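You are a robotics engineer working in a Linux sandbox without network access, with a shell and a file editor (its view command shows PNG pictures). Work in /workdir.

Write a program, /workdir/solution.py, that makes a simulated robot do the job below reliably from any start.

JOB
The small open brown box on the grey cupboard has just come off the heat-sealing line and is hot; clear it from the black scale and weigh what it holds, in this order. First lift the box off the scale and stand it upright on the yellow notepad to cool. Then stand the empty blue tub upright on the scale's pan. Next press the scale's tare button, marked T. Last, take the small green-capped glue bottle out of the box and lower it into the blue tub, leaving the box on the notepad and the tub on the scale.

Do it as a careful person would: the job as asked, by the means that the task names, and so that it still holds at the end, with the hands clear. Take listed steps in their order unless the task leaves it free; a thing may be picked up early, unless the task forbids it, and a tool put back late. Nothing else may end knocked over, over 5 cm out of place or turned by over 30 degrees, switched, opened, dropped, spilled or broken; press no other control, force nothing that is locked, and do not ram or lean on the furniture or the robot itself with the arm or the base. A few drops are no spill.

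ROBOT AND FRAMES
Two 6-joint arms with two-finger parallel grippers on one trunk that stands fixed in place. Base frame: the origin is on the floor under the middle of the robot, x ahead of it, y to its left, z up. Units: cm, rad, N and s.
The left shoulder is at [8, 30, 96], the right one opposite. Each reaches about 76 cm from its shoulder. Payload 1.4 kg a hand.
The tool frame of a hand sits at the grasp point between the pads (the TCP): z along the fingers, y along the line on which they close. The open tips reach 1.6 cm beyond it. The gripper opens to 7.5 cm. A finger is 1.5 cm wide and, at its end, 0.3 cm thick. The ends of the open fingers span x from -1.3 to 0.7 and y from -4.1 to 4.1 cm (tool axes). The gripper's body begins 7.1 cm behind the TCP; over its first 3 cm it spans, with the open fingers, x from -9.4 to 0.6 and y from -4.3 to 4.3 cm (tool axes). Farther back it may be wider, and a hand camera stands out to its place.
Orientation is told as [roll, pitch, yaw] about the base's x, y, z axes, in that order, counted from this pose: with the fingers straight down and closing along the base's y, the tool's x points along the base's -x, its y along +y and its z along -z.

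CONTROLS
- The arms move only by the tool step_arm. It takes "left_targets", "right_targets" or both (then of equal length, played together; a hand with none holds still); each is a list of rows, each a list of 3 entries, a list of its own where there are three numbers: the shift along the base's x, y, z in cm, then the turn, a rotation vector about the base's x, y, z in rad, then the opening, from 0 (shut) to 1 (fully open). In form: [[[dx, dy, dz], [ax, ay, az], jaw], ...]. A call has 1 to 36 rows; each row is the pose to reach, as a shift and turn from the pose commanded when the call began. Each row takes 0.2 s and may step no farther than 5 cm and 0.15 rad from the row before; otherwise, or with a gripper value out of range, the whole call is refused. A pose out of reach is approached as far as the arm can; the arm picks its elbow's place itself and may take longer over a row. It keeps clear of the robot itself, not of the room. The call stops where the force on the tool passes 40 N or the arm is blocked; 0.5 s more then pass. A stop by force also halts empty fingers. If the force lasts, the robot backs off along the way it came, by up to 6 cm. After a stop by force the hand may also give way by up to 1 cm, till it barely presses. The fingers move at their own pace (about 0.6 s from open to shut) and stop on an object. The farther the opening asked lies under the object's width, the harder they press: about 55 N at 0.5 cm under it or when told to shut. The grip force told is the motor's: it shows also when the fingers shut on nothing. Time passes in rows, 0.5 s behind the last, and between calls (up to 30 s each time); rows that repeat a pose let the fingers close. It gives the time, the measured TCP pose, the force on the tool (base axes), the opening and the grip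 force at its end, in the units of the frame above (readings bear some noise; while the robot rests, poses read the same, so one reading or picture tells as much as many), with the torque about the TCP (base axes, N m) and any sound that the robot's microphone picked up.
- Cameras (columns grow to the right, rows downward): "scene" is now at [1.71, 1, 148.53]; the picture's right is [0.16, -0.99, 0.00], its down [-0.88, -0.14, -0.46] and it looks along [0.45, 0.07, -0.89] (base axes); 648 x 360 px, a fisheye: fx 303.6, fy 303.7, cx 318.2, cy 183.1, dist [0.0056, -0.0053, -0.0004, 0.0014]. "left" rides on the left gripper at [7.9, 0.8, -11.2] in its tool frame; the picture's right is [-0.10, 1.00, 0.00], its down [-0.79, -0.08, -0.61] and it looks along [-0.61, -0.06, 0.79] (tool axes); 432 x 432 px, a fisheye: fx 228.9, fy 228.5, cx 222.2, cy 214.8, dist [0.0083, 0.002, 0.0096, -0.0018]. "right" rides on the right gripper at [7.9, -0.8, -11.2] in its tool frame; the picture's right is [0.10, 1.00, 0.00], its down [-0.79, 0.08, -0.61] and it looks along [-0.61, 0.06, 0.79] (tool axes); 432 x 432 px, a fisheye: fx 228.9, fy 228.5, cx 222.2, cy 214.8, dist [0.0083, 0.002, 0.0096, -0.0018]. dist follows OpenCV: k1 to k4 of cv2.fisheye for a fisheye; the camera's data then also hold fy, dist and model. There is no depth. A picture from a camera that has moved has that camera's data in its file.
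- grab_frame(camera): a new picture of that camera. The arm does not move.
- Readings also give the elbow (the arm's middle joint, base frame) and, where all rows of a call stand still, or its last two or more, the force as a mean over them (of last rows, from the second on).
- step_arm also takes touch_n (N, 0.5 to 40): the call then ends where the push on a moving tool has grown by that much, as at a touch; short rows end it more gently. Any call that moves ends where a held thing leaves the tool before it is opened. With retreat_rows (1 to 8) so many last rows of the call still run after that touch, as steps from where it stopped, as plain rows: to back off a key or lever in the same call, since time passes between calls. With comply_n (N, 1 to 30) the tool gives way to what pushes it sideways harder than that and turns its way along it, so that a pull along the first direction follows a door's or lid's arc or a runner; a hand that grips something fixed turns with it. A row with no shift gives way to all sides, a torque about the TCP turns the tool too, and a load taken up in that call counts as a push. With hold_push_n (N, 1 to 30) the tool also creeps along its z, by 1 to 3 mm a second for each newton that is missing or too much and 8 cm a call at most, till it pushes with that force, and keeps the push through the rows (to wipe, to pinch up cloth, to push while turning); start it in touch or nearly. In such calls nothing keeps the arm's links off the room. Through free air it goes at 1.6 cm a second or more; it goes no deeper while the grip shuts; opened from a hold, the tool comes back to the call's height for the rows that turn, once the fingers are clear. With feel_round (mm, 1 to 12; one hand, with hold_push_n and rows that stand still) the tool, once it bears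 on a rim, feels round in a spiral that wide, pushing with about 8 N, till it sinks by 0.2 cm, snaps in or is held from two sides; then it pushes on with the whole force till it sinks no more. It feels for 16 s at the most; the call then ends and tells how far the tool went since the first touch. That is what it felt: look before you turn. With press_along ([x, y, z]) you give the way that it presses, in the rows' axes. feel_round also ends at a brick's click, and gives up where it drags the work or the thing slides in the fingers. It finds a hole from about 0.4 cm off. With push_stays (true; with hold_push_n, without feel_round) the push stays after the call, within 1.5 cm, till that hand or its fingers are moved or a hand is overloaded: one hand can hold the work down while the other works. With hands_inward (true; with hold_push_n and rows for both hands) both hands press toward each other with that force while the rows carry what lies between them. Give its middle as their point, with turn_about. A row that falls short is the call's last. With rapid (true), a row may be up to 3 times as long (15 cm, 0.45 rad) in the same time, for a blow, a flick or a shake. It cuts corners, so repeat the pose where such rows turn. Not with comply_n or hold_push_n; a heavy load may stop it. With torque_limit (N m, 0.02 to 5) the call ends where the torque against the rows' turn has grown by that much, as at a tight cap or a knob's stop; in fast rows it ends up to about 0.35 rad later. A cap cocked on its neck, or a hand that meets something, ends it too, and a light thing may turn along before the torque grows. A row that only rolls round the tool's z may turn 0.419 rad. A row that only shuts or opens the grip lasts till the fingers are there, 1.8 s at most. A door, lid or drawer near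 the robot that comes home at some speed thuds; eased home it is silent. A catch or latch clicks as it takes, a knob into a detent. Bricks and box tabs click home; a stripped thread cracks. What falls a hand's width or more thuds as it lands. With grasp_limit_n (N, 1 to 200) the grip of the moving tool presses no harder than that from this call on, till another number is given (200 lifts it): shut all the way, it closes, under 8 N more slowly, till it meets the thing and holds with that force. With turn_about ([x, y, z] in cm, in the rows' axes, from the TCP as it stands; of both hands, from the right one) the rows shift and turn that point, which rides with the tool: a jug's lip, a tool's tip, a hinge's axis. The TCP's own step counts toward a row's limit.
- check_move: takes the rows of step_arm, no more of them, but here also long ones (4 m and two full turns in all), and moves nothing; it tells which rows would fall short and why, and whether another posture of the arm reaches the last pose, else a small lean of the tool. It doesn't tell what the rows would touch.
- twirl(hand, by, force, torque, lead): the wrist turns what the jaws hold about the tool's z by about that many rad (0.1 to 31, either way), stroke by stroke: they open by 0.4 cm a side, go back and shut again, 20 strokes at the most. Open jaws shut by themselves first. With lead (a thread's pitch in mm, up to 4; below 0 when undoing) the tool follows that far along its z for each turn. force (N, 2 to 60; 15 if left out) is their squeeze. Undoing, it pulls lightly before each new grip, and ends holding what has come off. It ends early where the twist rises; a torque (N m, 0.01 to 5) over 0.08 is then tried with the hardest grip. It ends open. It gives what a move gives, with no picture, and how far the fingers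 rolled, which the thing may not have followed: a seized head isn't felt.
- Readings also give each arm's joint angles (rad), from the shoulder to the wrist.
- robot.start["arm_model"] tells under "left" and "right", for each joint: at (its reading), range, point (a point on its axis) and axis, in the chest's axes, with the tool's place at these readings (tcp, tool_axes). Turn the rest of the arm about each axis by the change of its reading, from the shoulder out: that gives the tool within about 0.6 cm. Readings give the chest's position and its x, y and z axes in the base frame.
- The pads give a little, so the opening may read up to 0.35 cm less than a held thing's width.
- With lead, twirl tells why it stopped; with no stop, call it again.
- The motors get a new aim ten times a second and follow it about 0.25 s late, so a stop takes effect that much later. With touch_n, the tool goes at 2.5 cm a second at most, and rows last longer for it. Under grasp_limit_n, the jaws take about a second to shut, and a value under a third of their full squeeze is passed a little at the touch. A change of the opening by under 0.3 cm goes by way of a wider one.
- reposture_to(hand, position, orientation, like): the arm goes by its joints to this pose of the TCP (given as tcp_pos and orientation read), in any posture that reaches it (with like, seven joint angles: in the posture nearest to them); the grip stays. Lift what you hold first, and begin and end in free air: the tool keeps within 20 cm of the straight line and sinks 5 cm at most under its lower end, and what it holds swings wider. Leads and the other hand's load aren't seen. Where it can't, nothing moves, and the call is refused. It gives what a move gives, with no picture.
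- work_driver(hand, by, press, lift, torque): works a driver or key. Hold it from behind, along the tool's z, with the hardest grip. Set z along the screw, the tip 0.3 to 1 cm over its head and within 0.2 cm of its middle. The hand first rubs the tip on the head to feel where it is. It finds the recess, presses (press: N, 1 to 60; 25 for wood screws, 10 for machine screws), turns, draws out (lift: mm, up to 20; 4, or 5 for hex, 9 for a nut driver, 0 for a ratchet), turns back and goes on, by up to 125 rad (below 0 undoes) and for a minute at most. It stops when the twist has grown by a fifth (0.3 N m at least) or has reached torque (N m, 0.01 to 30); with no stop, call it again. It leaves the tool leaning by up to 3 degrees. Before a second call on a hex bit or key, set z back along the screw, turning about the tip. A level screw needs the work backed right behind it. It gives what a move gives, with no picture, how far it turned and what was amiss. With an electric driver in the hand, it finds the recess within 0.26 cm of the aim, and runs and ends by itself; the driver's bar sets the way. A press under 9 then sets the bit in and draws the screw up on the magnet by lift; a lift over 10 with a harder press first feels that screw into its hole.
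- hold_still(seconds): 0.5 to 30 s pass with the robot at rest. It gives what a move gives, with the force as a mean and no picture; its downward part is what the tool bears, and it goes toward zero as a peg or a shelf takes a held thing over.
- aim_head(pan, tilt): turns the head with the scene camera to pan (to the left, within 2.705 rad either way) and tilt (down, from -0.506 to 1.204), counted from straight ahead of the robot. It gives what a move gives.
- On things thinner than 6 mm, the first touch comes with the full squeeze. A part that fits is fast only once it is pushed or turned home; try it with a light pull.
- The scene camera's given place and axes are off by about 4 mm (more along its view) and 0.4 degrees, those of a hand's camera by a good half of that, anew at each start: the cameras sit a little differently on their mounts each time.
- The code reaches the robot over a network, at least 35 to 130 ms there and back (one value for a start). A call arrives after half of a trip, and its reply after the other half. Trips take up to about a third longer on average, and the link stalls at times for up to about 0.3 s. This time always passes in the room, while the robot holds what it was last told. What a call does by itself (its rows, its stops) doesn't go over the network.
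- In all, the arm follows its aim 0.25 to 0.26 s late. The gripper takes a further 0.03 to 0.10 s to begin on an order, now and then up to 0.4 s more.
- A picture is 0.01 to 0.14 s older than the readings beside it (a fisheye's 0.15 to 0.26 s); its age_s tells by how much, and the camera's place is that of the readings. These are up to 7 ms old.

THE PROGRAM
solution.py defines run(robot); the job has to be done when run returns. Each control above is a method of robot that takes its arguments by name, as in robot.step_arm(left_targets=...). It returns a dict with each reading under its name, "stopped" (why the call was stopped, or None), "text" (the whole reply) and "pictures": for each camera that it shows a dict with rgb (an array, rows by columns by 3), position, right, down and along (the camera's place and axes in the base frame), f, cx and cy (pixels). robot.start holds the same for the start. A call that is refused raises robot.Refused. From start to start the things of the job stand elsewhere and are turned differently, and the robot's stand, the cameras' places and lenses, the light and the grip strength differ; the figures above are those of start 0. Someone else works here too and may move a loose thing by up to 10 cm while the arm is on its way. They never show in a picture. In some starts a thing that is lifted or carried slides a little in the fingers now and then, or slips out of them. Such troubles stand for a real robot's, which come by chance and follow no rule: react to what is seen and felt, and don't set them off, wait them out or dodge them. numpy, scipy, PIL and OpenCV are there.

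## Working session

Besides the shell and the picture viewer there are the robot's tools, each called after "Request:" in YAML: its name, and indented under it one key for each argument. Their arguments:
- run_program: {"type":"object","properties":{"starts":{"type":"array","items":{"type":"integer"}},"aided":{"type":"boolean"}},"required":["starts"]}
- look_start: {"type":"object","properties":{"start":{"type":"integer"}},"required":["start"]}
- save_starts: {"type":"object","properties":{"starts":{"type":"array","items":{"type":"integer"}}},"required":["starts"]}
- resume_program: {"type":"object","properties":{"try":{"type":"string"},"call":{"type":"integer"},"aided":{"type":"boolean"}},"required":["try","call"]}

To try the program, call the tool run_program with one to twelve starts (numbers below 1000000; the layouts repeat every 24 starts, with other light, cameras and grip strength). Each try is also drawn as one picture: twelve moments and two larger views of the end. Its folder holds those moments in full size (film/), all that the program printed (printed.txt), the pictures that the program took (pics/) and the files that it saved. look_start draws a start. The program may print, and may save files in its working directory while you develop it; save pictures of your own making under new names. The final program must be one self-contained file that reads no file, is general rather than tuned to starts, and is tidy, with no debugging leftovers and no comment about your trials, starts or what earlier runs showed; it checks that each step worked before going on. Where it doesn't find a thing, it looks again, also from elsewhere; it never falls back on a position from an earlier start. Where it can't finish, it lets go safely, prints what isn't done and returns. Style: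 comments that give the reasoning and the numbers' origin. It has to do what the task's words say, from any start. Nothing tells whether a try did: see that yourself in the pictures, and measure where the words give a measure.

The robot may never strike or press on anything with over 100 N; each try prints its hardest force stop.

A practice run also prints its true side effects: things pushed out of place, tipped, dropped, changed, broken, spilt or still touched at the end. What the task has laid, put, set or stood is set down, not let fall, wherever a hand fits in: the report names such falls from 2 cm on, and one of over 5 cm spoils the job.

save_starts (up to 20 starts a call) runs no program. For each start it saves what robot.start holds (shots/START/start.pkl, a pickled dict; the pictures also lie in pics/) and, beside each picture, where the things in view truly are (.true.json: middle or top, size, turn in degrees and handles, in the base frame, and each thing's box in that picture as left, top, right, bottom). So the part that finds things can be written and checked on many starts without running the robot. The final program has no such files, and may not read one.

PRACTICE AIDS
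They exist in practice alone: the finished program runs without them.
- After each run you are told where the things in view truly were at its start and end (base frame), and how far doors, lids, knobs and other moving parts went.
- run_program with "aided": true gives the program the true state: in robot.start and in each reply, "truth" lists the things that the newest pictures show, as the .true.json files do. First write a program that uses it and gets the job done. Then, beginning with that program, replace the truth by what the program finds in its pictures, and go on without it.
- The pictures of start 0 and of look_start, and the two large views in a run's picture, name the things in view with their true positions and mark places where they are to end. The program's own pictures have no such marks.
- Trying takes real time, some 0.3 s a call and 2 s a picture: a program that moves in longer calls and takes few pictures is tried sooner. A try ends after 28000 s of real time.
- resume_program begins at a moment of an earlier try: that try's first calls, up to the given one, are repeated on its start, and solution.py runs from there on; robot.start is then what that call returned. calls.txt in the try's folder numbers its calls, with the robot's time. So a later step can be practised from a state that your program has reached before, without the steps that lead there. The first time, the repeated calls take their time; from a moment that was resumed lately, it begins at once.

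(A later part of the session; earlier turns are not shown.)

```bash
cd /workdir && ls && wc -l src/* && cat dev/build.sh && cat src/a_geom.py src/b_things.py
```

```text
dev
pics
runs
shots
solution.py
src
src_old1
src_old2
src_old3
start0
  135 src/a_geom.py
   88 src/b_things.py
  185 src/c_vision.py
  153 src/d_arm.py
  344 src/e_plan.py
   38 src/explore1.py
  245 src/f_eyes.py
  415 src/g_job.py
  127 src/z_dev.py
 1730 total
#!/bin/bash
cd /workdir
P="src/a_geom.py src/b_things.py src/c_vision.py src/d_arm.py src/e_plan.py src/f_eyes.py src/g_job.py"
if [ "$1" = final ]; then cat $P > solution.py; else cat $P src/z_dev.py > solution.py; fi
python3 -c "import ast;ast.parse(open('solution.py').read())"; wc -l solution.py
import itertools
from collections import namedtuple

import cv2
import numpy as np
from scipy.spatial import ConvexHull
from scipy.spatial.transform import Rotation

rad = np.radians
UP = np.array([0.0, 0.0, 1.0])


# ------------------------------------------------------------------ geometry

def pose(place=(0, 0, 0), axes=np.eye(3)):
    """4 x 4 pose(s) from place(s) and rotation matrices."""
    place, axes = np.asarray(place, float), np.asarray(axes, float)
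    out = np.zeros(np.broadcast_shapes(place.shape[:-1], axes.shape[:-2]) + (4, 4))
    out[..., :3, :3], out[..., :3, 3], out[..., 3, 3] = axes, place, 1.0
    return out


def turn(vector):
    vector = np.asarray(vector, float)
    return Rotation.from_rotvec(vector.reshape(-1, 3)).as_matrix().reshape(vector.shape + (3,))


def turn_of(axes):
    return Rotation.from_matrix(axes).as_rotvec()


def standing(x, y, z, yaw=0.0):
    """Pose(s) of an upright thing."""
    x, y, z, yaw = np.broadcast_arrays(x, y, z, yaw)
    return pose(np.stack([x, y, z], -1), turn(yaw[..., None] * UP))


def put(at, points):
    """Points of a thing's own frame as they lie with the thing at the pose(s)."""
    return points @ np.swapaxes(at[..., :3, :3], -1, -2) + at[..., None, :3, 3]


def shifted(at, by):
    out = at.copy()
    out[..., :3, 3] += by
    return out


def nudged(at, change):
    """The pose shifted by change[:3] and turned about its own origin by change[3:]."""
    return pose(at[:3, 3] + change[:3], turn(change[3:]) @ at[:3, :3])


def change_between(old, new):
    return np.r_[new[:3, 3] - old[:3, 3], turn_of(new[:3, :3] @ old[:3, :3].T)]


def yaw_of(at):
    return np.arctan2(at[..., 1, 0], at[..., 0, 0])


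def lean_of(at):
    return np.arccos(np.clip(at[2, 2], -1, 1))


def unit(v):
    return v / np.maximum(np.linalg.norm(v, axis=-1, keepdims=True), 1e-9)


inv, norm = np.linalg.inv, np.linalg.norm


def ring(length, width, corner, z, middle=(0, 0)):
    """Outline of a level rectangle with rounded corners."""
    points = []
    for quarter, (sx, sy) in enumerate([(1, 1), (-1, 1), (-1, -1), (1, -1)]):
        for a in (quarter + np.linspace(0, 1, 6 if corner else 1)) * np.pi / 2:
            points.append([middle[0] + sx * (length / 2 - corner) + corner * np.cos(a),
                           middle[1] + sy * (width / 2 - corner) + corner * np.sin(a), z])
    return np.unique(np.round(points, 6), axis=0)


def disc(diameter, z, middle=(0, 0)):
    return ring(diameter, diameter, diameter / 2, z, middle)


def block(x, y, z):
    return np.array([[a, b, c] for a in x for b in y for c in z], float)


class Solid:
    """The convex hull of some points: for outlines, hiding and clearances."""

    def __init__(self, *points):
        hull = ConvexHull(np.vstack(points))
        self.corners = hull.points[hull.vertices]
        self.faces = hull.equations
        self.planes = np.unique(np.round(self.faces, 5), axis=0)
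        edges = [(i, j, np.delete(hull.simplices[i], k))
                 for i, near in enumerate(hull.neighbors) for k, j in enumerate(near) if i < j]
        self.sides = np.array([e[:2] for e in edges])
        self.ends = hull.points[np.array([e[2] for e in edges])]

    def gap(self, points):
        """Distance from the solid (a little short off its edges), negative inside."""
        return (points @ self.planes[:, :3].T + self.planes[:, 3]).max(-1)

    def crossings(self, eye, points, margin=0.0):
        """For the lines from the eye to the points: at what share each enters and leaves each plane."""
        start = self.planes[:, :3] @ eye + self.planes[:, 3] - margin
        rate = (points - eye) @ self.planes[:, :3].T
        cut = -start / np.where(np.abs(rate) < 1e-9, 1e-9, rate)
        return np.where(rate < 0, cut, 0), np.where(rate >= 0, cut, 1)

    def hides(self, eye, points, margin):
        """Which lines of sight from the eye to the points cross the solid grown by margin."""
        enter, leave = self.crossings(eye, points, margin)
        return (enter.max(1) < np.minimum(leave.min(1), 1)) & (self.gap(eye) > margin)

    def normals_seen(self, eye, points):
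        return self.planes[self.crossings(eye, points)[0].argmax(1), :3]

    def outline(self, eye, step):
        """Points of the silhouette, step rad apart as the eye sees them, and their outward ways."""
        facing = self.faces[:, :3] @ eye + self.faces[:, 3] > 0
        a, b = np.swapaxes(self.ends[facing[self.sides[:, 0]] != facing[self.sides[:, 1]]], 0, 1)
        if not len(a):
            return np.zeros((0, 3)), np.zeros((0, 3))
        out = unit(np.cross(a - eye, b - eye))
        out *= np.sign(((a - self.corners.mean(0)) * out).sum(1))[:, None]
        arcs = norm(unit(a - eye) - unit(b - eye), axis=1)
        marks = np.arange(step / 2, arcs.sum(), step)
        edge = np.searchsorted(np.cumsum(arcs), marks)
        share = ((np.cumsum(arcs)[edge] - marks) / arcs[edge])[:, None]
        return a[edge] * share + b[edge] * (1 - share), out[edge]


# ------------------------------------------------------------------ the things
# Shapes in cm, measured on the things themselves. Each frame sits in the middle of the
# thing's foot, with x along its long side.

TABLE = 82.0                                # the cupboard's top above the floor
# Open containers: rim (length, width), foot, height, corner radius, wall and floor thickness.
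Container = namedtuple("Container", "rim foot height corner wall floor pinch")
BOX = Container(np.array([13.0, 8.2]), np.array([13.0, 8.2]), 12.2, 0.0, 0.3, 0.3, 2.9)
TUB = Container(np.array([12.9, 7.7]), np.array([11.25, 6.42]), 8.8, 1.0, 0.5, 0.4, 3.8)
CONTAINERS = {"box": BOX, "tub": TUB}
PAD_SIZE = (29.7, 21.0, 0.8)
SCALE_SIZE = (22.0, 17.0, 1.8)              # x leads from the display to the pan
PAN_MIDDLE, PAN_SIZE = 1.8, (14.0, 14.6)
BUTTON = np.array([-8.6, -5.5, 2.1])        # top of the T key
DISPLAY = np.array([-8.7, 0.0, 1.9])
DISPLAY_SIZE = (2.5, 6.05)
BOTTLE_HEIGHT, BOTTLE_WIDTH, SHOULDER, CAP_HEIGHT, CAP_WIDTH = 11.0, 3.2, 7.0, 2.2, 2.7

SHAPES = {
    "box": Solid(ring(*BOX.foot, 0, 0), ring(*BOX.rim, 0, BOX.height)),
    "tub": Solid(ring(10.35, 5.5, 0.3, 0), ring(*TUB.foot + 0.1, 0.8, 0.5),
                 ring(*TUB.rim, TUB.corner, TUB.height)),
    "pad": Solid(ring(*PAD_SIZE[:2], 0, 0), ring(*PAD_SIZE[:2], 0, PAD_SIZE[2])),
    "scale": Solid(ring(*SCALE_SIZE[:2], 2.0, 1.4), ring(*SCALE_SIZE[:2], 2.0, SCALE_SIZE[2])),
    "display": Solid(*(ring(*DISPLAY_SIZE, 0, DISPLAY[2] - d, DISPLAY) for d in (0, 0.02))),
    "bottle": Solid(disc(BOTTLE_WIDTH, 0), disc(BOTTLE_WIDTH, BOTTLE_HEIGHT - CAP_HEIGHT - 0.6),
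                    disc(CAP_WIDTH, BOTTLE_HEIGHT)),
    "cap": Solid(disc(CAP_WIDTH, BOTTLE_HEIGHT - CAP_HEIGHT), disc(CAP_WIDTH, BOTTLE_HEIGHT)),
    "flask": Solid(disc(BOTTLE_WIDTH - 0.6, 0), disc(BOTTLE_WIDTH, 0.3), disc(BOTTLE_WIDTH, SHOULDER + 0.1)),
}
PARTS = {"scale": ("scale", "display"), "pad": ("pad",), "box": ("box",), "tub": ("tub",), "bottle": ("cap", "flask")}


def walls_of(c):
    rims = [block([-l / 2, l / 2], [-w / 2, w / 2], [z]) for (l, w), z in ((c.foot, 0), (c.rim, c.height))]
    return [Solid(*(rim[[a, b]] * shrink for rim in rims for shrink in (1, [0.96, 0.96, 1])))
            for a, b in ((0, 1), (1, 3), (3, 2), (2, 0))]


TIPS = {"left tip": 1, "right tip": -1}
SHAPES.update({name: Solid(np.vstack([block([0.7], [0, 0.24], [1.42]), block([-0.5], [0, 0.24], [1.5]),
                                      block([0.7, -3.15], [0, 0.89], [-2])]) * [1, side, 1]) for name, side in TIPS.items()})
SCREENS = {name: walls_of(CONTAINERS[name]) if name in CONTAINERS else [solid] for name, solid in SHAPES.items()}


def outside(points, size, corner=0.0):
    """Level distance of points from a rounded rectangle about the origin, negative inside."""
    over = np.abs(points[..., :2]) - (np.asarray(size) / 2 - corner)
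    return norm(np.maximum(over, 0), axis=-1) + np.minimum(over.max(-1), 0) - corner


def gap_to(name, points):
    """Distance of points, given in a thing's frame, from the thing; containers are hollow."""
    z = points[..., 2]
    if name in CONTAINERS:
        c = CONTAINERS[name]
        size = c.foot + (c.rim - c.foot) * np.clip(z / c.height, 0, 1)[..., None]
        aside = outside(points, size, c.corner)
        aside = np.where(z < c.floor - 0.2, aside, np.abs(aside + c.wall / 2) - c.wall / 2)
        above = np.maximum(z - c.height, -z)
    elif name == "bottle":
        width = np.where(z > BOTTLE_HEIGHT - CAP_HEIGHT, CAP_WIDTH, BOTTLE_WIDTH)
        aside, above = norm(points[..., :2], axis=-1) - width / 2, np.maximum(z - BOTTLE_HEIGHT, -z)
    else:
        size = PAD_SIZE if name == "pad" else SCALE_SIZE
        aside, above = outside(points, size[:2]), z - size[2]
    return np.hypot(np.maximum(aside, 0), np.maximum(above, 0)) + np.minimum(np.maximum(aside, above), 0)


def along_edges(corners, edges, step):
    return np.vstack([np.linspace(corners[a], corners[b], int(norm(corners[a] - corners[b]) / step) + 2)
                      for a, b in edges])


def skin(name):
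    """Points all over a thing that can be carried, to test where it fits."""
    if name == "bottle":
        return np.vstack([disc(BOTTLE_WIDTH, z)[::2] for z in np.arange(0, BOTTLE_HEIGHT + 0.1, 1.0)])
    c = CONTAINERS[name]
    loops = [block([-l / 2, l / 2], [-w / 2, w / 2], [z])
             for z in np.linspace(0, c.height, 5) for l, w in [c.foot + (c.rim - c.foot) * z / c.height]]
    return np.vstack([along_edges(loop, [(0, 1), (1, 3), (3, 2), (2, 0)], 1.5) for loop in loops])


SKINS = {name: skin(name) for name in ("box", "tub", "bottle")}
FEET = {name: points[points[:, 2] == 0] for name, points in SKINS.items()}
```

```bash
cd /workdir && cat src/c_vision.py
```

```text
# ------------------------------------------------------------------ seeing

class Body:
    """A pose that pictures may correct, counted from a parent body if it has one.

    spread tells how far it may be off. A tail leads from the point that it turns about to its frame.
    """

    def __init__(self, at, spread=(0,) * 6, parent=None, tail=np.eye(4)):
        self.at, self.prior, self.parent, self.tail = at, at, parent, tail
        self.spread = np.array(spread, float)

    def world(self):
        return (self.parent.world() @ self.at if self.parent else self.at) @ self.tail


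class View:
    """One fisheye picture, split into the things' colours."""

    def __init__(self, picture, body):
        self.picture, self.body = picture, body
        self.rgb = picture["rgb"].astype(np.float32)
        self.height, self.width = self.rgb.shape[:2]

    def pixels(self, points):
        at = self.body.world()
        local = (points - at[:3, 3]) @ at[:3, :3]
        off = np.maximum(np.hypot(local[..., 0], local[..., 1]), 1e-9)
        angle = np.arctan2(off, local[..., 2])
        scale = angle * self.stretch(np.minimum(angle, 1.3)) / off
        p = self.picture
        return np.stack([p["cx"] + p["f"] * scale * local[..., 0],
                         p["cy"] + p["fy"] * scale * local[..., 1]], -1)

    def stretch(self, angle):
        return 1 + sum(k * angle ** (2 * i + 2) for i, k in enumerate(self.picture["dist"]))

    def rays(self, pixels):
        p = self.picture
        flat = (np.asarray(pixels, float) - [p["cx"], p["cy"]]) / [p["f"], p["fy"]]
        size = norm(flat, axis=-1, keepdims=True)
        angle = size / self.stretch(size / self.stretch(size))
        local = np.concatenate([unit(flat) * np.sin(angle), np.cos(angle)], -1)
        return local @ self.body.world()[:3, :3].T

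    def eye(self):
        return self.body.world()[:3, 3]

    def on_level(self, pixels, z):
        """Where the pixels' rays meet the height z."""
        rays = self.rays(pixels)
        return self.eye() + rays * (z - self.eye()[2]) / np.minimum(rays[..., 2:], -1e-3)

    def shows(self, pixels, border=3):
        """Inside the frame and the lens's circle, which ends about 1.08 rad off the axis."""
        p = self.picture
        inside = (pixels >= border).all(-1) & (pixels < np.array([self.width, self.height]) - border).all(-1)
        return inside & (norm(pixels - [p["cx"], p["cy"]], axis=-1) < 1.04 * p["f"] - border)

    @staticmethod
    def sample(image, pixels):
        maps = pixels.astype(np.float32)
        return cv2.remap(image, maps if maps.ndim == 3 else maps[None], None, cv2.INTER_LINEAR)[
            slice(None) if maps.ndim == 3 else 0]

    def split_colours(self, grey):
        """Colours are told as multiples of the cupboard's grey, which takes out light and cast."""
        spots = self.pixels(block(np.arange(54, 88, 1.0), np.arange(-35, 50, 1.0), [TABLE]))
        seen = self.sample(self.rgb, spots)[self.shows(spots)]
        seen = seen[(seen.min(1) > 0.62 * seen.max(1)) & (seen.min(1) > 45) & (seen[:, 2] > 0.85 * seen[:, 0])]
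        self.grey = np.median(seen, 0) if len(seen) > 60 else grey
        r, g, b = np.moveaxis(cv2.GaussianBlur(self.rgb, (0, 0), 0.6) / self.grey, -1, 0)
        yellow = (b < 0.8 * g) & (g > 0.85 * r) & (g < 1.15 * r) & (r > 0.45)
        red = (g < 0.5 * r) & (b < 0.55 * r) & (r > 0.12) & (b > 0.7 * g)
        # The notepad's paper and its red binding blend to a brown seam, which is closed.
        pad = cv2.morphologyEx((yellow & (r > 0.8) | red).astype(np.uint8), cv2.MORPH_CLOSE, np.ones((5, 5))) > 0
        brown = (b < 0.66 * r - 0.01) & (g < 0.9 * r) & (g > 0.5 * r) & (b < 0.85 * g) & ~pad
        masks = {
            "box": brown,
            "tub": (b > 1.6 * g + 0.04) & (b > 1.6 * r + 0.04),
            "pad": pad | yellow,                    # in the shade, paper and card look alike
            "cap": (g > 1.4 * r + 0.03) & (g > 1.02 * b),
            "flask": g > 1.06 * b + 0.02,           # brown glass and a cream label with a green band
            "scale": (np.maximum(np.maximum(r, g), b) < 0.62) & (b > 0.55 * r) & (b < 1.6 * g + 0.04),
            "display": cv2.morphologyEx(((g > 0.55) & (g > 0.97 * b)).astype(np.uint8), cv2.MORPH_CLOSE, np.ones((3, 3))),
        }
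        self.masks = {name: mask.astype(np.float32) for name, mask in masks.items()}
        solid = cv2.erode(self.masks["box"] + self.masks["tub"], np.ones((4, 4)))
        self.masks["cover"] = cv2.dilate(solid, np.ones((8, 8)))


def outline_in(view, name, body, screens, margin):
    """The unhidden outline: points of the body's frame, their pixels and outward ways there."""
    at, eye = body.world(), view.eye()
    solid, own_eye, pixel = SHAPES[name], put(inv(at), eye[None])[0], 1 / view.picture["f"]
    points, out = solid.outline(own_eye, 2.5 * pixel)
    if not len(points):
        return points, points[:, :2], points[:, :2]
    world = put(at, points)
    pixels = view.pixels(world)
    ways = unit(view.pixels(world + 0.02 * out @ at[:3, :3].T) - pixels)
    keep = view.shows(pixels)
    if name == "scale":                     # its near edges melt into the shadow under the plate
        keep &= out[:, 2] > -0.1
    if name in ("scale", "pad"):            # a container may stand on them before it is found
        keep &= view.sample(view.masks["cover"], pixels) == 0
    if name == "flask":                     # its shape is cut off at the shoulder
        keep &= points[:, 2] < SHOULDER
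    if name in TIPS:                        # a fingertip's shape is cut off toward the hand
        keep &= points[:, 2] > -1.5
    else:
        # A face seen at under 14 degrees (the glossy scale: 21) mirrors the room and loses its colour.
        sight = points - own_eye
        normals = solid.normals_seen(own_eye, points - 1.5 * pixel * norm(sight, axis=1)[:, None] * out)
        opening = (normals[:, 2] > 0.9) & (name in CONTAINERS)
        keep &= opening | (-(normals * unit(sight)).sum(1) > (0.36 if name == "scale" else 0.24))
    for other, screen, vague in screens:
        if screen is not body and keep.any():
            # The flask has no outline before box or notepad either, which are as warm in colour.
            depth = 5 if name == "flask" and other in SCREENS["box"] + SCREENS["pad"] else 1
            local = put(inv(screen.world()), np.vstack([eye, eye + depth * (world[keep] - eye)]))
            keep[keep] = ~other.hides(local[0], local[1:], margin + vague * (view.body.parent is None))
    return points[keep], pixels[keep], ways[keep]


def find_edges(view, name, pixels, ways, reach):
    """How far along each way the thing's colour ends (px), and whether it does within reach."""
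    steps = np.arange(-reach - 5, reach + 5.01, 0.5)
    line = pixels[:, None] + ways[:, None] * steps[None, :, None]
    total = np.cumsum(view.sample(view.masks[name], line), 1)
    drop = (2 * total[:, 9:-10] - total[:, 3:-16] - total[:, 15:-4]) / 6
    drop *= view.shows(line[:, 9:-10], 2)
    best = 9 + np.argmax(drop - 0.3 * np.abs(steps[9:-10]) / reach, 1)
    rows = np.arange(len(pixels))[:, None]
    found = drop[rows[:, 0], best - 9] > 0.55
    # The colour mask is blurred; the edge itself lies where the colour changes fastest.
    colours = view.sample(view.rgb, line)[rows, best[:, None] + np.arange(-6, 8)]
    contrast = colours[:, :3].mean(1) - colours[:, -3:].mean(1)
    slope = np.maximum(-np.diff((colours * contrast[:, None]).sum(2), axis=1), 0)[:, 2:-2] ** 2 + 1e-6
    return steps[best] + 0.25 + (slope * np.arange(-2, 2.1, 0.5)).sum(1) / slope.sum(1), found


def fit(sights, bodies, screens, reaches):
    """Moves the bodies, within their spreads, until the outlines lie on the pictures' edges.

    sights lists (view, shape name, body). Returns for each sight the number of outline points in
    view and the share of them that lie on an edge.
    """
    free = [(body, k) for body in bodies for k in range(6) if body.spread[k]]
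    spreads = np.array([body.spread[k] for body, k in free])
    for reach in reaches:
        matches, scores = [], []
        for view, name, body in sights:
            points, pixels, ways = outline_in(view, name, body, screens, 0.15 + 0.03 * reach)
            if len(points) < 4:
                scores.append((0, 0.0))
                continue
            offsets, found = find_edges(view, name, pixels, ways, reach)
            scores.append((len(points), np.mean(found & (np.abs(offsets) < 1.5))))
            matches.append((view, body, points[found], (pixels + ways * offsets[:, None])[found], ways[found]))

        def misses():
            return np.concatenate([np.zeros(0)] + [
                ((view.pixels(put(body.world(), points)) - edges) * ways).sum(1)
                for view, body, points, edges, ways in matches])

        for _ in range(2):
            now, slopes = misses(), []
            for body, k in free:
                kept, body.at = body.at, nudged(body.at, 1e-4 * np.eye(6)[k])
                slopes.append((misses() - now) / 1e-4)
                body.at = kept
            slopes = np.array(slopes).T * spreads
            # Neighbouring points share their errors, so each counts as if 1.5 px uncertain.
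            weights = 1 / (1 + (now / (0.3 * reach)) ** 2) ** 2 / 1.5 ** 2
            strayed = np.array([change_between(body.prior, body.at)[k] for body, k in free]) / spreads
            steps = spreads * np.linalg.solve(slopes.T @ (slopes * weights[:, None]) + np.eye(len(free)),
                                              -slopes.T @ (weights * now) - strayed)
            for body in bodies:
                change = np.zeros(6)
                change[[k for b, k in free if b is body]] = [s for s, (b, k) in zip(steps, free) if b is body]
                body.at = nudged(body.at, change)
    return scores
```

```bash
cd /workdir && cat src/d_arm.py
```

```text
# ------------------------------------------------------------------ the arms
# Lengths from robot.start["arm_model"]: the arm swings about x = 6, y = +-30, and its shoulder lies
# 2 cm farther out at z = 96. The wrist's three axes: pitch, 7.4 cm on a sideways bend, and roll.

UPPER_ARM, FOREARM, FOREARM_SET = 26.4, 25.22, 0.24
WRIST_DROP, WRIST_IN_TOOL = 7.4, np.array([-4.4, 0.0, -16.63])
SPAN_PLANNED, SPAN_MOST = 51.0, 51.35       # shoulder to wrist; the straight arm has 51.6
FULL_GAP = 7.5
STRAIGHT_DOWN = np.diag([-1.0, 1.0, -1.0])
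ZEROS_OFF = rad([0.7, 2.5, 3, 3, 1.6, 2])   # how far the joints' zeros may be off
LOOK_OFF = np.array([0.5] * 3 + [0.009] * 3)    # and a hand's pose as a picture shows it
Posture = namedtuple("Posture", "span joint fold flex bend roll")

# A finger is a wedge with a straight lower edge (tool x = 0.7), here with its inner face at y = 0.
FINGER = np.vstack([block([0.7, -0.7], [0, 0.3], [1.5]), block([0.7, -7.0], [0, 2.4], [-5.4]),
                    block([0.7, -9.4], [0, 2.4], [-7.1])])
FINGERTIP = np.array([0.5, 0, 1.55])       # lowest point of the shut fingers when they lean
FINGER_POINTS = along_edges(FINGER, [(0, 2)] + [(k, k + 4) for k in range(8)], 0.4)
PALM = block([0.7, -9.4], [-5, 5], [-7.1, -10])
MOTOR = block([-1.2, -7.6], [-3.2, 3.2], [-10, -20])
CAMERA = block([5.8, 8.8], [-2, 2], [-10, -13])
BODY_POINTS = np.vstack([along_edges(part, [(a, a ^ bit) for a in range(8) for bit in (1, 2, 4) if a & bit], 1.5)
                         for part in (PALM, MOTOR, CAMERA)] + [np.linspace([-2, 0, -11.5], [6, 0, -11.5], 8)])
HAND_SOLIDS = [Solid(PALM), Solid(MOTOR), Solid(block([-2, 9], [-1.5, 1.5], [-10, -13]))]
FINGER_SOLIDS = {side: Solid(FINGER * [1, side, 1]) for side in (1, -1)}


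def hand_points(gap):
    finger = FINGER_POINTS + [0, gap / 2, 0]
    return np.vstack([finger, finger * [1, -1, 1], BODY_POINTS])


def leaning(pitch, yaw):
    """Tool axes with level jaws, the fingers raised by pitch from straight down toward yaw."""
    pitch, yaw = np.broadcast_arrays(pitch, yaw)
    return turn(yaw[..., None] * UP) @ turn(pitch[..., None] * [0, -1.0, 0]) @ STRAIGHT_DOWN


def between(a, b, share):
    return nudged(a, share * change_between(a, b))


def dense(path, step=1.0):
    """The poses on the straight ways through path, at most step cm or step / 15 rad apart."""
    out = [path[0]]
    for a, b in zip(path, path[1:]):
        change = change_between(a, b)
        count = int(max(norm(change[:3]), 15 * norm(change[3:])) / step) + 1
        out += [between(a, b, (k + 1) / count) for k in range(count)]
    return np.array(out)


class Arm:
    """One arm. Poses are true ones: the motors' reading times the error that the cameras found.

    Most of that error acts as if the joints' zeros were off. Learned as such, it is also known
    for postures that no picture has shown yet.
    """

    def __init__(self, name):
        self.name, self.side = name, 1 if name == "left" else -1
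        self.axle = np.array([6.0, 30.0 * self.side, 96.0])
        self.read, self.aimed, self.elbow = np.eye(4), np.eye(4), np.zeros(3)
        self.gap, self.jaw, self.sag = FULL_GAP, FULL_GAP, np.zeros(3)
        self.error, self.rest, self.mount = np.eye(4), np.eye(4), np.eye(4)
        self.zeros, self.evidence = np.zeros(6), np.c_[np.diag(1 / ZEROS_OFF), np.zeros(6)]

    def note(self, reply):
        axes = Rotation.from_euler("xyz", reply[self.name + "_orientation"]).as_matrix()
        self.read = pose(reply[self.name + "_tcp_pos"], axes @ STRAIGHT_DOWN)
        self.gap = reply[self.name + "_finger_gap"]
        self.elbow = np.array(reply[self.name + "_elbow"])
        self.error = self.error_at(self.at())

    def at(self):
        return self.read @ self.error

    def known(self):
        return len(self.evidence) > 6

    def twists(self, tool):
        """How the tool shifts and turns with each of the six joints."""
        posture, read = self.posture(tool), tool @ inv(self.error)
        out = unit((posture.joint - self.axle) * [1, 1, 0])
        across, shoulder = np.cross(UP, out), self.axle + 2 * out
        elbow = shoulder + UPPER_ARM * turn(-across * posture.fold / 2) @ unit(posture.joint - shoulder)
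        wrist, along = put(read, WRIST_IN_TOOL[None])[0], read[:3, 2]
        axes = np.array([UP, across, across, across, unit(np.cross(across, along)), along])
        points = np.array([self.axle, shoulder, elbow, posture.joint, wrist, wrist])
        return np.c_[np.cross(axes, read[:3, 3] - points), axes].T

    def error_at(self, tool):
        return inv(tool) @ nudged(tool, self.twists(tool) @ self.zeros) @ self.rest

    def reading_for(self, tool):
        return tool @ inv(self.error_at(tool))

    def turn_toward(self, tool):
        """The turn of the aim that gives the tool these axes, although its load makes it sag."""
        return change_between(self.aimed, self.reading_for(tool))[3:] - tool[:3, :3] @ self.sag

    def correct(self, true, sure):
        """Takes over where a picture shows the tool; a sure picture also tells about the zeros."""
        if sure:
            rows = np.c_[self.twists(true), change_between(self.read, true)] / LOOK_OFF[:, None]
            self.evidence = np.vstack([self.evidence, rows])
            self.zeros = np.linalg.lstsq(self.evidence[:, :6], self.evidence[:, 6], rcond=None)[0]
        self.error, self.rest = inv(self.read) @ true, np.eye(4)
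        self.rest = inv(self.error_at(true)) @ self.error

    def lag(self):
        """How far the tool is from its aim, as a shift and a turn."""
        return change_between(self.aimed, self.read)

    def posture(self, tools):
        """For tool poses: the span, the first wrist joint's place, and the last four joints' angles."""
        tools = tools @ inv(self.error)
        x, z = tools[..., :3, 0], tools[..., :3, 2]
        wrist = tools[..., :3, 3] + tools[..., :3, :3] @ WRIST_IN_TOOL
        level = (wrist - self.axle) * [1, 1, 0]
        out = unit(level)
        pitch = np.arctan2((z * out).sum(-1), -z[..., 2])
        bend = np.arcsin(np.clip(np.cross(out, z)[..., 2], -1, 1))
        sin, cos = np.sin(pitch)[..., None], np.cos(pitch)[..., None]
        unrolled = -cos * out - sin * UP
        roll = np.arctan2((np.cross(unrolled, x) * z).sum(-1), (unrolled * x).sum(-1))
        joint = wrist - WRIST_DROP * (sin * out - cos * UP)
        far, high = norm(level, axis=-1) - 2 - WRIST_DROP * sin[..., 0], joint[..., 2] - 96
        span = np.hypot(far, high)
        fold = 2 * np.arccos(np.minimum(span / (UPPER_ARM + FOREARM), 1))     # the links are about equal
        forearm = np.arctan2(high, far) - fold / 2
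        return Posture(span, joint, fold, np.pi / 2 - pitch + forearm - FOREARM_SET, bend, roll)

    def strain(self, tools, longest=SPAN_PLANNED):
        """A price for tool poses: it grows as the arm straightens, and is endless out of reach."""
        span, _, _, flex, bend, roll = self.posture(tools)
        # The wrist's joints end at 1.54, 1.54 and 2.06 rad.
        fine = (span < longest) & (span > 14) & (np.abs(flex) < 1.45) & (np.abs(bend) < 1.25) & (np.abs(roll) < 1.95)
        price = 0.15 * np.maximum(span - 47, 0) ** 2 + 12 * np.maximum(span - 50.4, 0) + 0.4 * bend ** 2
        return np.where(fine, price, np.inf)

    def screens(self, hand):
        """The parts of this arm that can hide things, with the hand at the given body."""
        joint = self.posture(self.at()).joint
        wrist = put(self.at(), WRIST_IN_TOOL[None])[0]
        stout, still = block(*[[-3.8, 3.8]] * 3), Body(np.eye(4))
        links = [([8, 30 * self.side, 96], self.elbow), (self.elbow, joint), (joint, wrist)]
        return ([(Solid(stout + a, stout + b), still, 1.5) for a, b in links]
                + [(solid, hand, 1.5) for solid in HAND_SOLIDS]
                + [(solid, Body(pose([0, side * self.gap / 2, 0]), parent=hand), 0.5)
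                   for side, solid in FINGER_SOLIDS.items()])
```

```bash
cd /workdir && cat src/e_plan.py
```

```text
# ------------------------------------------------------------------ planning
# A world is a dict of the things' poses. A grip is the tool's pose in the thing's frame.

ROOM = 0.4                  # least planned distance of the hand from anything; looks are good to 0.2
WAY_ROOM = 3.3              # and what hand and load should keep from things on a level stretch
RELAY_PRICE = 6.0           # setting a thing down on the way, against the prices of strain
Way = namedtuple("Way", "price poses")
Grips = namedtuple("Grips", "poses gaps prices")
Move = namedtuple("Move", "price arm grip gap goal")


def clearance(world, points, skip=()):
    """Least distance of each set of points from the cupboard's top and the things."""
    least = points[..., 2].min(-1) - TABLE
    for name, at in world.items():
        if name not in skip:
            least = np.minimum(least, gap_to(name, put(inv(at), points)).min(-1))
    return least


def margin_on(support, support_at, name, at):
    """How far a thing's foot stays inside the notepad or the scale's pan."""
    feet = put(inv(support_at) @ at, FEET[name])
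    if support == "scale":
        return -outside(feet - [PAN_MIDDLE, 0, 0], PAN_SIZE).max(-1)
    return -outside(feet, PAD_SIZE[:2]).max(-1)


def holder_of(world, at):
    """The container that the bottle's foot is in at this pose, if any."""
    for name in CONTAINERS.keys() & world.keys():
        c, local = CONTAINERS[name], (inv(world[name]) @ at)[:3, 3]
        if outside(local, c.rim) < 0 and -2.5 < local[2] < c.height:
            return name
    return None


def wall_grips(name):
    """Pinches of a container's wall from above, the fingers leaning along the wall.

    Box and tub are wider than the jaws. The flatter the fingers lie, the farther the arm reaches,
    but the less deep the inner one gets behind the wall that it has to pass over.
    """
    c, found = CONTAINERS[name], []
    points = np.vstack([hand_points(c.pinch), hand_points(c.wall + 2 * ROOM + 0.1)])
    for axis in (0, 1):
        slant = np.arctan((c.rim[axis] - c.foot[axis]) / 2 / c.height)
        for out in (np.eye(3)[axis], -np.eye(3)[axis]):
            up = UP * np.cos(slant) + out * np.sin(slant)
            rim = out * (c.rim[axis] - c.wall) / 2 + UP * c.height
            for ahead in (np.cross(out, UP), np.cross(UP, out)):
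                for pitch in rad(np.arange(40, 81, 4)):
                    z = ahead * np.sin(pitch) - up * np.cos(pitch)
                    x = -ahead * np.cos(pitch) - up * np.sin(pitch)
                    for along in np.arange(0.5, 2.2 - c.rim[1 - axis] / 2, -1.0):
                        depths = np.arange(2.0, -0.3, -0.2)
                        grips = pose(rim + ahead * along - up * depths[:, None], np.array([x, np.cross(z, x), z]).T)
                        free = gap_to(name, put(grips, points)).min(-1) > ROOM
                        if free.any():
                            k = np.argmax(free)
                            lever = np.hypot(along, c.rim[axis] / 2)
                            shallow = 0.9 * (2.0 - depths[k]) ** 2 + 8 * max(0.6 - depths[k], 0)
                            found.append((grips[k], c.pinch, shallow + 0.15 * lever))
    return Grips(*map(np.array, zip(*found)))


def cap_grips(world):
    """Grips of the standing bottle's cap, each with the bite and opening that leave most room."""
    pitch, yaw = [a.ravel() for a in np.meshgrid(rad(np.arange(44, 73, 4)), rad(np.arange(0, 360, 10)))]
    axes = leaning(pitch, yaw)
    axes = axes[(axes[:, :, 2] @ world["bottle"][:3, :3].T)[:, 0] > -0.05]
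    best = Grips(np.zeros((len(axes), 4, 4)), np.zeros(len(axes)), np.full(len(axes), np.inf))
    for bite in (1.9, 1.6, 1.3, 1.05):
        # The fingers' lower edge crosses the cap's axis that far down, 1 cm short of the tips.
        grips = pose(UP * (BOTTLE_HEIGHT - bite) - axes @ [0.7, 0, 0.5], axes)
        for gap in (3.4, 3.8, 4.2, 5.0):
            room = clearance(world, put(world["bottle"] @ grips, hand_points(gap)), ("bottle",))
            room = np.minimum(room, (gap - CAP_WIDTH) / 2)
            prices = np.where(room > 0.15, 4 * np.maximum(0.9 - room, 0) ** 2 + 3 * (1.9 - bite) ** 2, np.inf)
            better = prices < best.prices
            best.poses[better], best.gaps[better], best.prices[better] = grips[better], gap, prices[better]
    return only(best, np.isfinite(best.prices))


def only(grips, which):
    return Grips(*(part[which] for part in grips))


WALL_GRIPS = {name: wall_grips(name) for name in CONTAINERS}


def free_grips(world, name):
    """The grips of a thing for which its surroundings leave room."""
    if name == "bottle":
        return cap_grips(world)
    grips = WALL_GRIPS[name]
    room = clearance(world, put(world[name] @ grips.poses, hand_points(CONTAINERS[name].pinch)), (name,))
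    return only(grips._replace(prices=grips.prices + 2 * np.maximum(0.9 - room, 0)), room > ROOM)


def way_out(arm, at, grips, holder=None, share=1.0):
    """Tool poses with the thing lifted that share of the way free of where it stands.

    holder is (name, pose) of the container that it stands in. Rising costs reach, so the bottle is
    also drawn back as far as the walls allow and, if that is not enough, tipped toward the arm.
    """
    if holder is None:
        return shifted(at @ grips, 2.0 * share * UP)
    c, frame = CONTAINERS[holder[0]], holder[1]
    foot, tools = (inv(frame) @ at)[..., :3, 3], inv(frame) @ at @ grips
    back = -unit(tools[..., :3, 2] * [1, 1, 0])
    room = c.foot / 2 - c.wall - BOTTLE_WIDTH / 2 - 1.2 - foot[..., :2] * np.sign(back[..., :2])
    way = np.clip((room / np.maximum(np.abs(back[..., :2]), 1e-6)).min(-1), 0, 3.2)
    shift = back * way[..., None] + UP * (c.height + 1.4 - foot[..., 2:])
    # Each degree of tipping shortens the span by about 0.45 cm.
    tip = rad(np.clip((arm.posture(frame @ shifted(tools, shift)).span - 48.5) / 0.45, 0, 26))
    pivot = (foot + share * shift) * [1, 1, 0] + UP * c.height
    axes = turn(np.cross(UP, back) * share * tip[..., None])
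    return frame @ pose(pivot, axes) @ shifted(tools, share * shift - pivot)


def visit_prices(arm, places, grips, holder=None):
    """[place, grip]: the strain of standing a thing there, or of taking it from there."""
    at = places[:, None]
    if holder:
        holder = (holder[0], np.broadcast_to(holder[1], places.shape)[:, None])
    return np.maximum(arm.strain(at @ grips), arm.strain(way_out(arm, at, grips, holder)))


def spread_over(at, xs, ys, z, yaws):
    x, y, yaw = [a.ravel() for a in np.meshgrid(xs, ys, yaws)]
    return standing(*at[:3, 3], yaw_of(at)) @ standing(x, y, z, yaw)


TURNS = rad(np.arange(0, 360, 10))
HALF_TURN = standing(0, 0, 0, np.pi)


def in_tub(tub):
    """Places for the bottle along the tub's middle line, and their prices."""
    places = spread_over(tub, [0, -1.4, 1.4, -2.7, 2.7], [0], TUB.floor, TURNS)
    return places, 0.12 * norm(places[:, :2, 3] - tub[:2, 3], axis=1) ** 2


def on_pan(scale):
    return spread_over(scale, [PAN_MIDDLE], [0], SCALE_SIZE[2], TURNS[:18])


def on_pad(pad, least):
    """Places for the box on the notepad, with their margins to its edge."""
    places = spread_over(pad, np.arange(-12, 12.1, 1.2), np.arange(-7.2, 7.3, 1.2), PAD_SIZE[2], TURNS[:18])
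    margins = margin_on("pad", pad, "box", places)
    return places[margins > least], margins[margins > least]


def bottle_prices(arms, world, boxes, tubs):
    """[box, tub]: what the bottle's move would cost with box and tub standing so."""
    inside = inv(world["box"]) @ world["bottle"]
    if holder_of(world, world["bottle"]) != "box" or lean_of(inside) > rad(8):
        return np.zeros((len(boxes), len(tubs)))
    # The grips face along the box's +x, so each box is looked at from its nearer end.
    box = standing(0, 0, TABLE)
    grips = cap_grips({"box": box, "bottle": box @ pose([0, 0, BOX.floor])})
    boxes = np.where(boxes[:, :1, :1] < 0, boxes @ HALF_TURN, boxes)
    best, take, give = np.inf, np.inf, np.inf
    for arm in arms:
        taking = grips.prices + visit_prices(arm, shifted(boxes, BOX.floor * UP), grips.poses, ("box", boxes))
        giving = np.array([(visit_prices(arm, places, grips.poses, ("tub", tub)) + prices[:, None]).min(0)
                           for tub in tubs for places, prices in [in_tub(tub)]])
        best = np.minimum(best, (taking[:, None] + giving[None]).min(2))
        take, give = np.minimum(take, taking.min(1)), np.minimum(give, giving.min(1))
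    return np.minimum(best, take[:, None] + np.minimum(give, 5.0) + RELAY_PRICE)


def goals_for(arms, world, name):
    """Where a thing may end, with prices that take the later steps into account."""
    if name == "bottle":
        return in_tub(world["tub"])
    if name == "tub":
        places = on_pan(world["scale"])
        prices = (np.minimum(bottle_prices(arms, world, world["box"][None], places)[0], 20)
                  + np.maximum(1.3 - margin_on("scale", world["scale"], name, places), 0))
    else:
        places, margins = on_pad(world["pad"], 1.0)
        prices = (0.25 * np.maximum(4.0 - margins, 0) ** 2
                  + 0.1 * norm(places[:, :2, 3] - world["pad"][:2, 3], axis=1)
                  + np.minimum(bottle_prices(arms, world, places, on_pan(world["scale"])[::3]).min(1), 30))
    return np.vstack([places, places @ HALF_TURN]), np.tile(prices, 2)


def bare_spots(world, name, yaws, room):
    """Places on the cupboard between scale and notepad, well back from its front edge."""
    scale, pad = world["scale"][:3, 3], world["pad"][:3, 3]
    xs, ys = scale[0] + np.arange(-8, 12, 2.0), np.arange(min(pad[1], scale[1]) - 6, max(pad[1], scale[1]) + 16, 2.0)
    places = spread_over(standing(0, 0, TABLE), xs, ys, 0, yaws)
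    feet = put(places, FEET[name]) + 0.3 * UP
    free = np.all([gap_to(other, put(inv(at), feet * [1, 1, 0] + UP * at[2, 3])).min(-1) > room
                   for other, at in world.items() if other not in (name, "bottle")], axis=0)
    return places[free & (feet[..., 0].min(1) > scale[0] - SCALE_SIZE[0] / 2)]


def relays_for(arms, world, name, goals):
    """Places where a thing can wait for a new grip, priced by the move that is left from there."""
    if name == "bottle":
        on_paper = spread_over(world["pad"], np.arange(-12, 12.1, 2.0), np.arange(-8, 8.1, 2.0), PAD_SIZE[2], [0])
        places = np.vstack([bare_spots(world, name, [0], 2.5), pose(on_paper[:, :3, 3])])
        others = {other: world[other] for other in CONTAINERS}
        room = clearance(others, put(shifted(places, 6 * UP), FEET[name]))
        # Should it topple, it had better not do so near the cupboard's front edge.
        front = np.maximum(world["scale"][0, 3] - 3 - places[:, 0, 3], 0)
        keep = (room > 4) & (front < 7)
        places, extra = places[keep], (0.25 * np.maximum(7 - room, 0) + 0.15 * front)[keep]
        grips, holder = cap_grips({"bottle": standing(0, 0, TABLE)}), ("tub", world["tub"])
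    else:
        places = bare_spots(world, name, TURNS[:18], 1.5)
        extra = np.full(len(places), 2.0)
        if name == "box":
            # A hot box waits where it is anyway, or on the paper, rather than on the bare top.
            turned = spread_over(world["scale"], PAN_MIDDLE + np.array([-1.0, 0]), [-1.5, 0, 1.5], SCALE_SIZE[2], TURNS[:18])
            turned = turned[margin_on("scale", world["scale"], name, turned) > -1.0]
            on_paper, margins = on_pad(world["pad"], -2.0)
            places = np.vstack([places, turned, on_paper])
            extra = np.r_[extra + 2, np.zeros(len(turned)), 0.3 * np.maximum(1.5 - margins, 0) ** 2]
        grips, holder = only(WALL_GRIPS[name], WALL_GRIPS[name].prices < 2.0), None
    onward = np.full(len(places), np.inf)
    worth = np.argsort(goals[1])[:600]
    for arm in arms:
        rest = grips.prices + (visit_prices(arm, goals[0][worth], grips.poses, holder) + goals[1][worth, None]).min(0)
        usable = np.isfinite(rest)
        if usable.any() and len(places):
            onward = np.minimum(onward, (visit_prices(arm, places, grips.poses[usable]) + rest[usable]).min(1))
    prices = onward + extra + RELAY_PRICE
    places, prices = places[np.isfinite(prices)], prices[np.isfinite(prices)]
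    yaws = TURNS if name == "bottle" else TURNS[::18]
    return (places[:, None] @ standing(0, 0, 0, yaws)).reshape(-1, 4, 4), np.repeat(prices, len(yaws))


def holder_at(world, name, at):
    holder = holder_of(world, at) if name == "bottle" else None
    return holder and (holder, world[holder])


def support_of(world, name, at):
    """The thing that something would stand in or on, or None for the bare cupboard."""
    under = [other for other, size in (("pad", PAD_SIZE), ("scale", SCALE_SIZE))
             if outside((inv(world[other]) @ at)[:3, 3], size[:2]) < 0]
    return (holder_at(world, name, at) or under or [None])[0]


def homeward(arm, at):
    return unit((arm.axle - at[:3, 3]) * [1, 1, 0])


def free_way(arm, world, start, end, gap, load=np.zeros((0, 3)), skip=()):
    """The best arch in reach from start to end, or None.

    A moving arm sags by up to 2 cm, so level stretches that leave less than WAY_ROOM are dear,
    while rising and sinking beside a thing is not. Drawing in toward the shoulder buys height.
    """
    points = np.vstack([hand_points(gap)[::3], load[::2]])
    least = min(0.6, *(clearance(world, put(np.array([start, end]), points), skip) - 0.15))

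    def length(a, b):
        return 0.03 * norm((a - b)[:3, 3])

    def price(a, b):
        path = dense([a, b], 1.5)
        if not np.isfinite(arm.strain(path[1:], SPAN_MOST)).all():
            return np.inf
        spots = put(path, points)
        room, level = clearance(world, spots, skip), norm(np.diff(spots[..., :2], axis=0), axis=-1).max(1)
        tight = np.maximum(WAY_ROOM - (room[1:] + room[:-1]) / 2, 0)
        return 0.1 * tight ** 2 @ level + length(a, b) if room.min() > least else np.inf

    steps = sorted({(rise, draw) for rise in (0, 1.5, 3, 5, 8, 12) for draw in (0, 0.4 * rise, 0.4 * rise + 6)})
    ups, downs = ([shifted(at, rise * UP + draw * homeward(arm, at)) for rise, draw in steps] for at in (start, end))
    legs = np.add.outer([0] + [price(start, up) for up in ups[1:]], [price(down, end) for down in downs])
    bounds, best = legs + [[length(up, down) for down in downs] for up in ups], Way(np.inf, None)
    for i, k in zip(*np.unravel_index(np.argsort(bounds, axis=None), bounds.shape)):
        if bounds[i, k] >= best.price:
            break
        way = Way(legs[i, k] + price(ups[i], downs[k]), [ups[i]] * bool(i) + [downs[k]] * bool(k) + [end])
        best = way if way.price < best.price else best
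    return best if best.poses else None


def riders(world, name):
    """A thing and what it holds."""
    return (name, "bottle") if "bottle" in world and holder_of(world, world["bottle"]) == name else (name,)


def carrying_way(arm, world, name, start, grip, goal):
    """From the tool pose start to just over the goal, with the thing in hand."""
    skip = riders(world, name)
    if clearance(world, put(goal @ grip, hand_points(4.0)), skip) < 0.2:
        return None
    end = way_out(arm, goal, grip, holder_at(world, name, goal))
    return free_way(arm, world, start, end, 3.0, put(inv(grip), SKINS[name]), skip)


def plan_move(arms, world, name, takers, grip=None):
    """The cheapest move of a thing toward its goal by one of the takers; grip is given once it is held."""
    goals, held = goals_for(arms, world, name), grip is not None
    start, source = world[name], holder_at(world, name, world[name])
    grips = Grips(grip[None], np.zeros(1), np.zeros(1)) if held else free_grips(world, name)
    best = Move(np.inf, None, None, None, None)

    def try_places(places, prices, holder=None):
        nonlocal best
        for arm in takers:
            taking = grips.prices + (0 if held else visit_prices(arm, start[None], grips.poses, source)[0])
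            usable = only(grips._replace(prices=taking), np.isfinite(taking))
            if not len(usable.poses) or not len(places):
                continue
            totals, found = usable.prices + prices[:, None] + visit_prices(arm, places, usable.poses, holder), 0
            for k in np.argsort(totals.min(1))[:16]:
                g = np.argmin(totals[k])
                if totals[k, g] >= best.price or found == 3:
                    break
                lifted = start @ grip if held else way_out(arm, start, usable.poses[g], source)
                way = carrying_way(arm, world, name, lifted, usable.poses[g], places[k])
                found += bool(way)
                if way and totals[k, g] + way.price < best.price:
                    best = Move(totals[k, g] + way.price, arm, usable.poses[g], usable.gaps[g], places[k])

    try_places(*goals, ("tub", world["tub"]) if name == "bottle" else None)
    if best.price > goals[1].min() + RELAY_PRICE:
        try_places(*relays_for(arms, world, name, goals))
    return best if best.arm else None


def plan_press(arms, world):
    """The arm, and its tool's pose in the scale's frame, for a steep fingertip on the T key."""
    pitch, yaw = [a.ravel() for a in np.meshgrid(rad(np.arange(20, 61, 5)), rad(np.arange(-60, 61, 10)))]
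    axes = leaning(pitch, yaw)
    grips = pose(BUTTON - axes @ FINGERTIP, axes)
    tools = world["scale"] @ grips
    room = clearance(world, put(tools, hand_points(0.0)), ("scale",))
    prices = np.array([arm.strain(shifted(tools, 3 * UP)) for arm in arms])
    prices += (pitch - rad(30)) ** 2 + 0.3 * yaw ** 2 + np.maximum(3 - room, 0) ** 2
    side, k = np.unravel_index(np.argmin(prices), prices.shape)
    return arms[side], grips[k]
```

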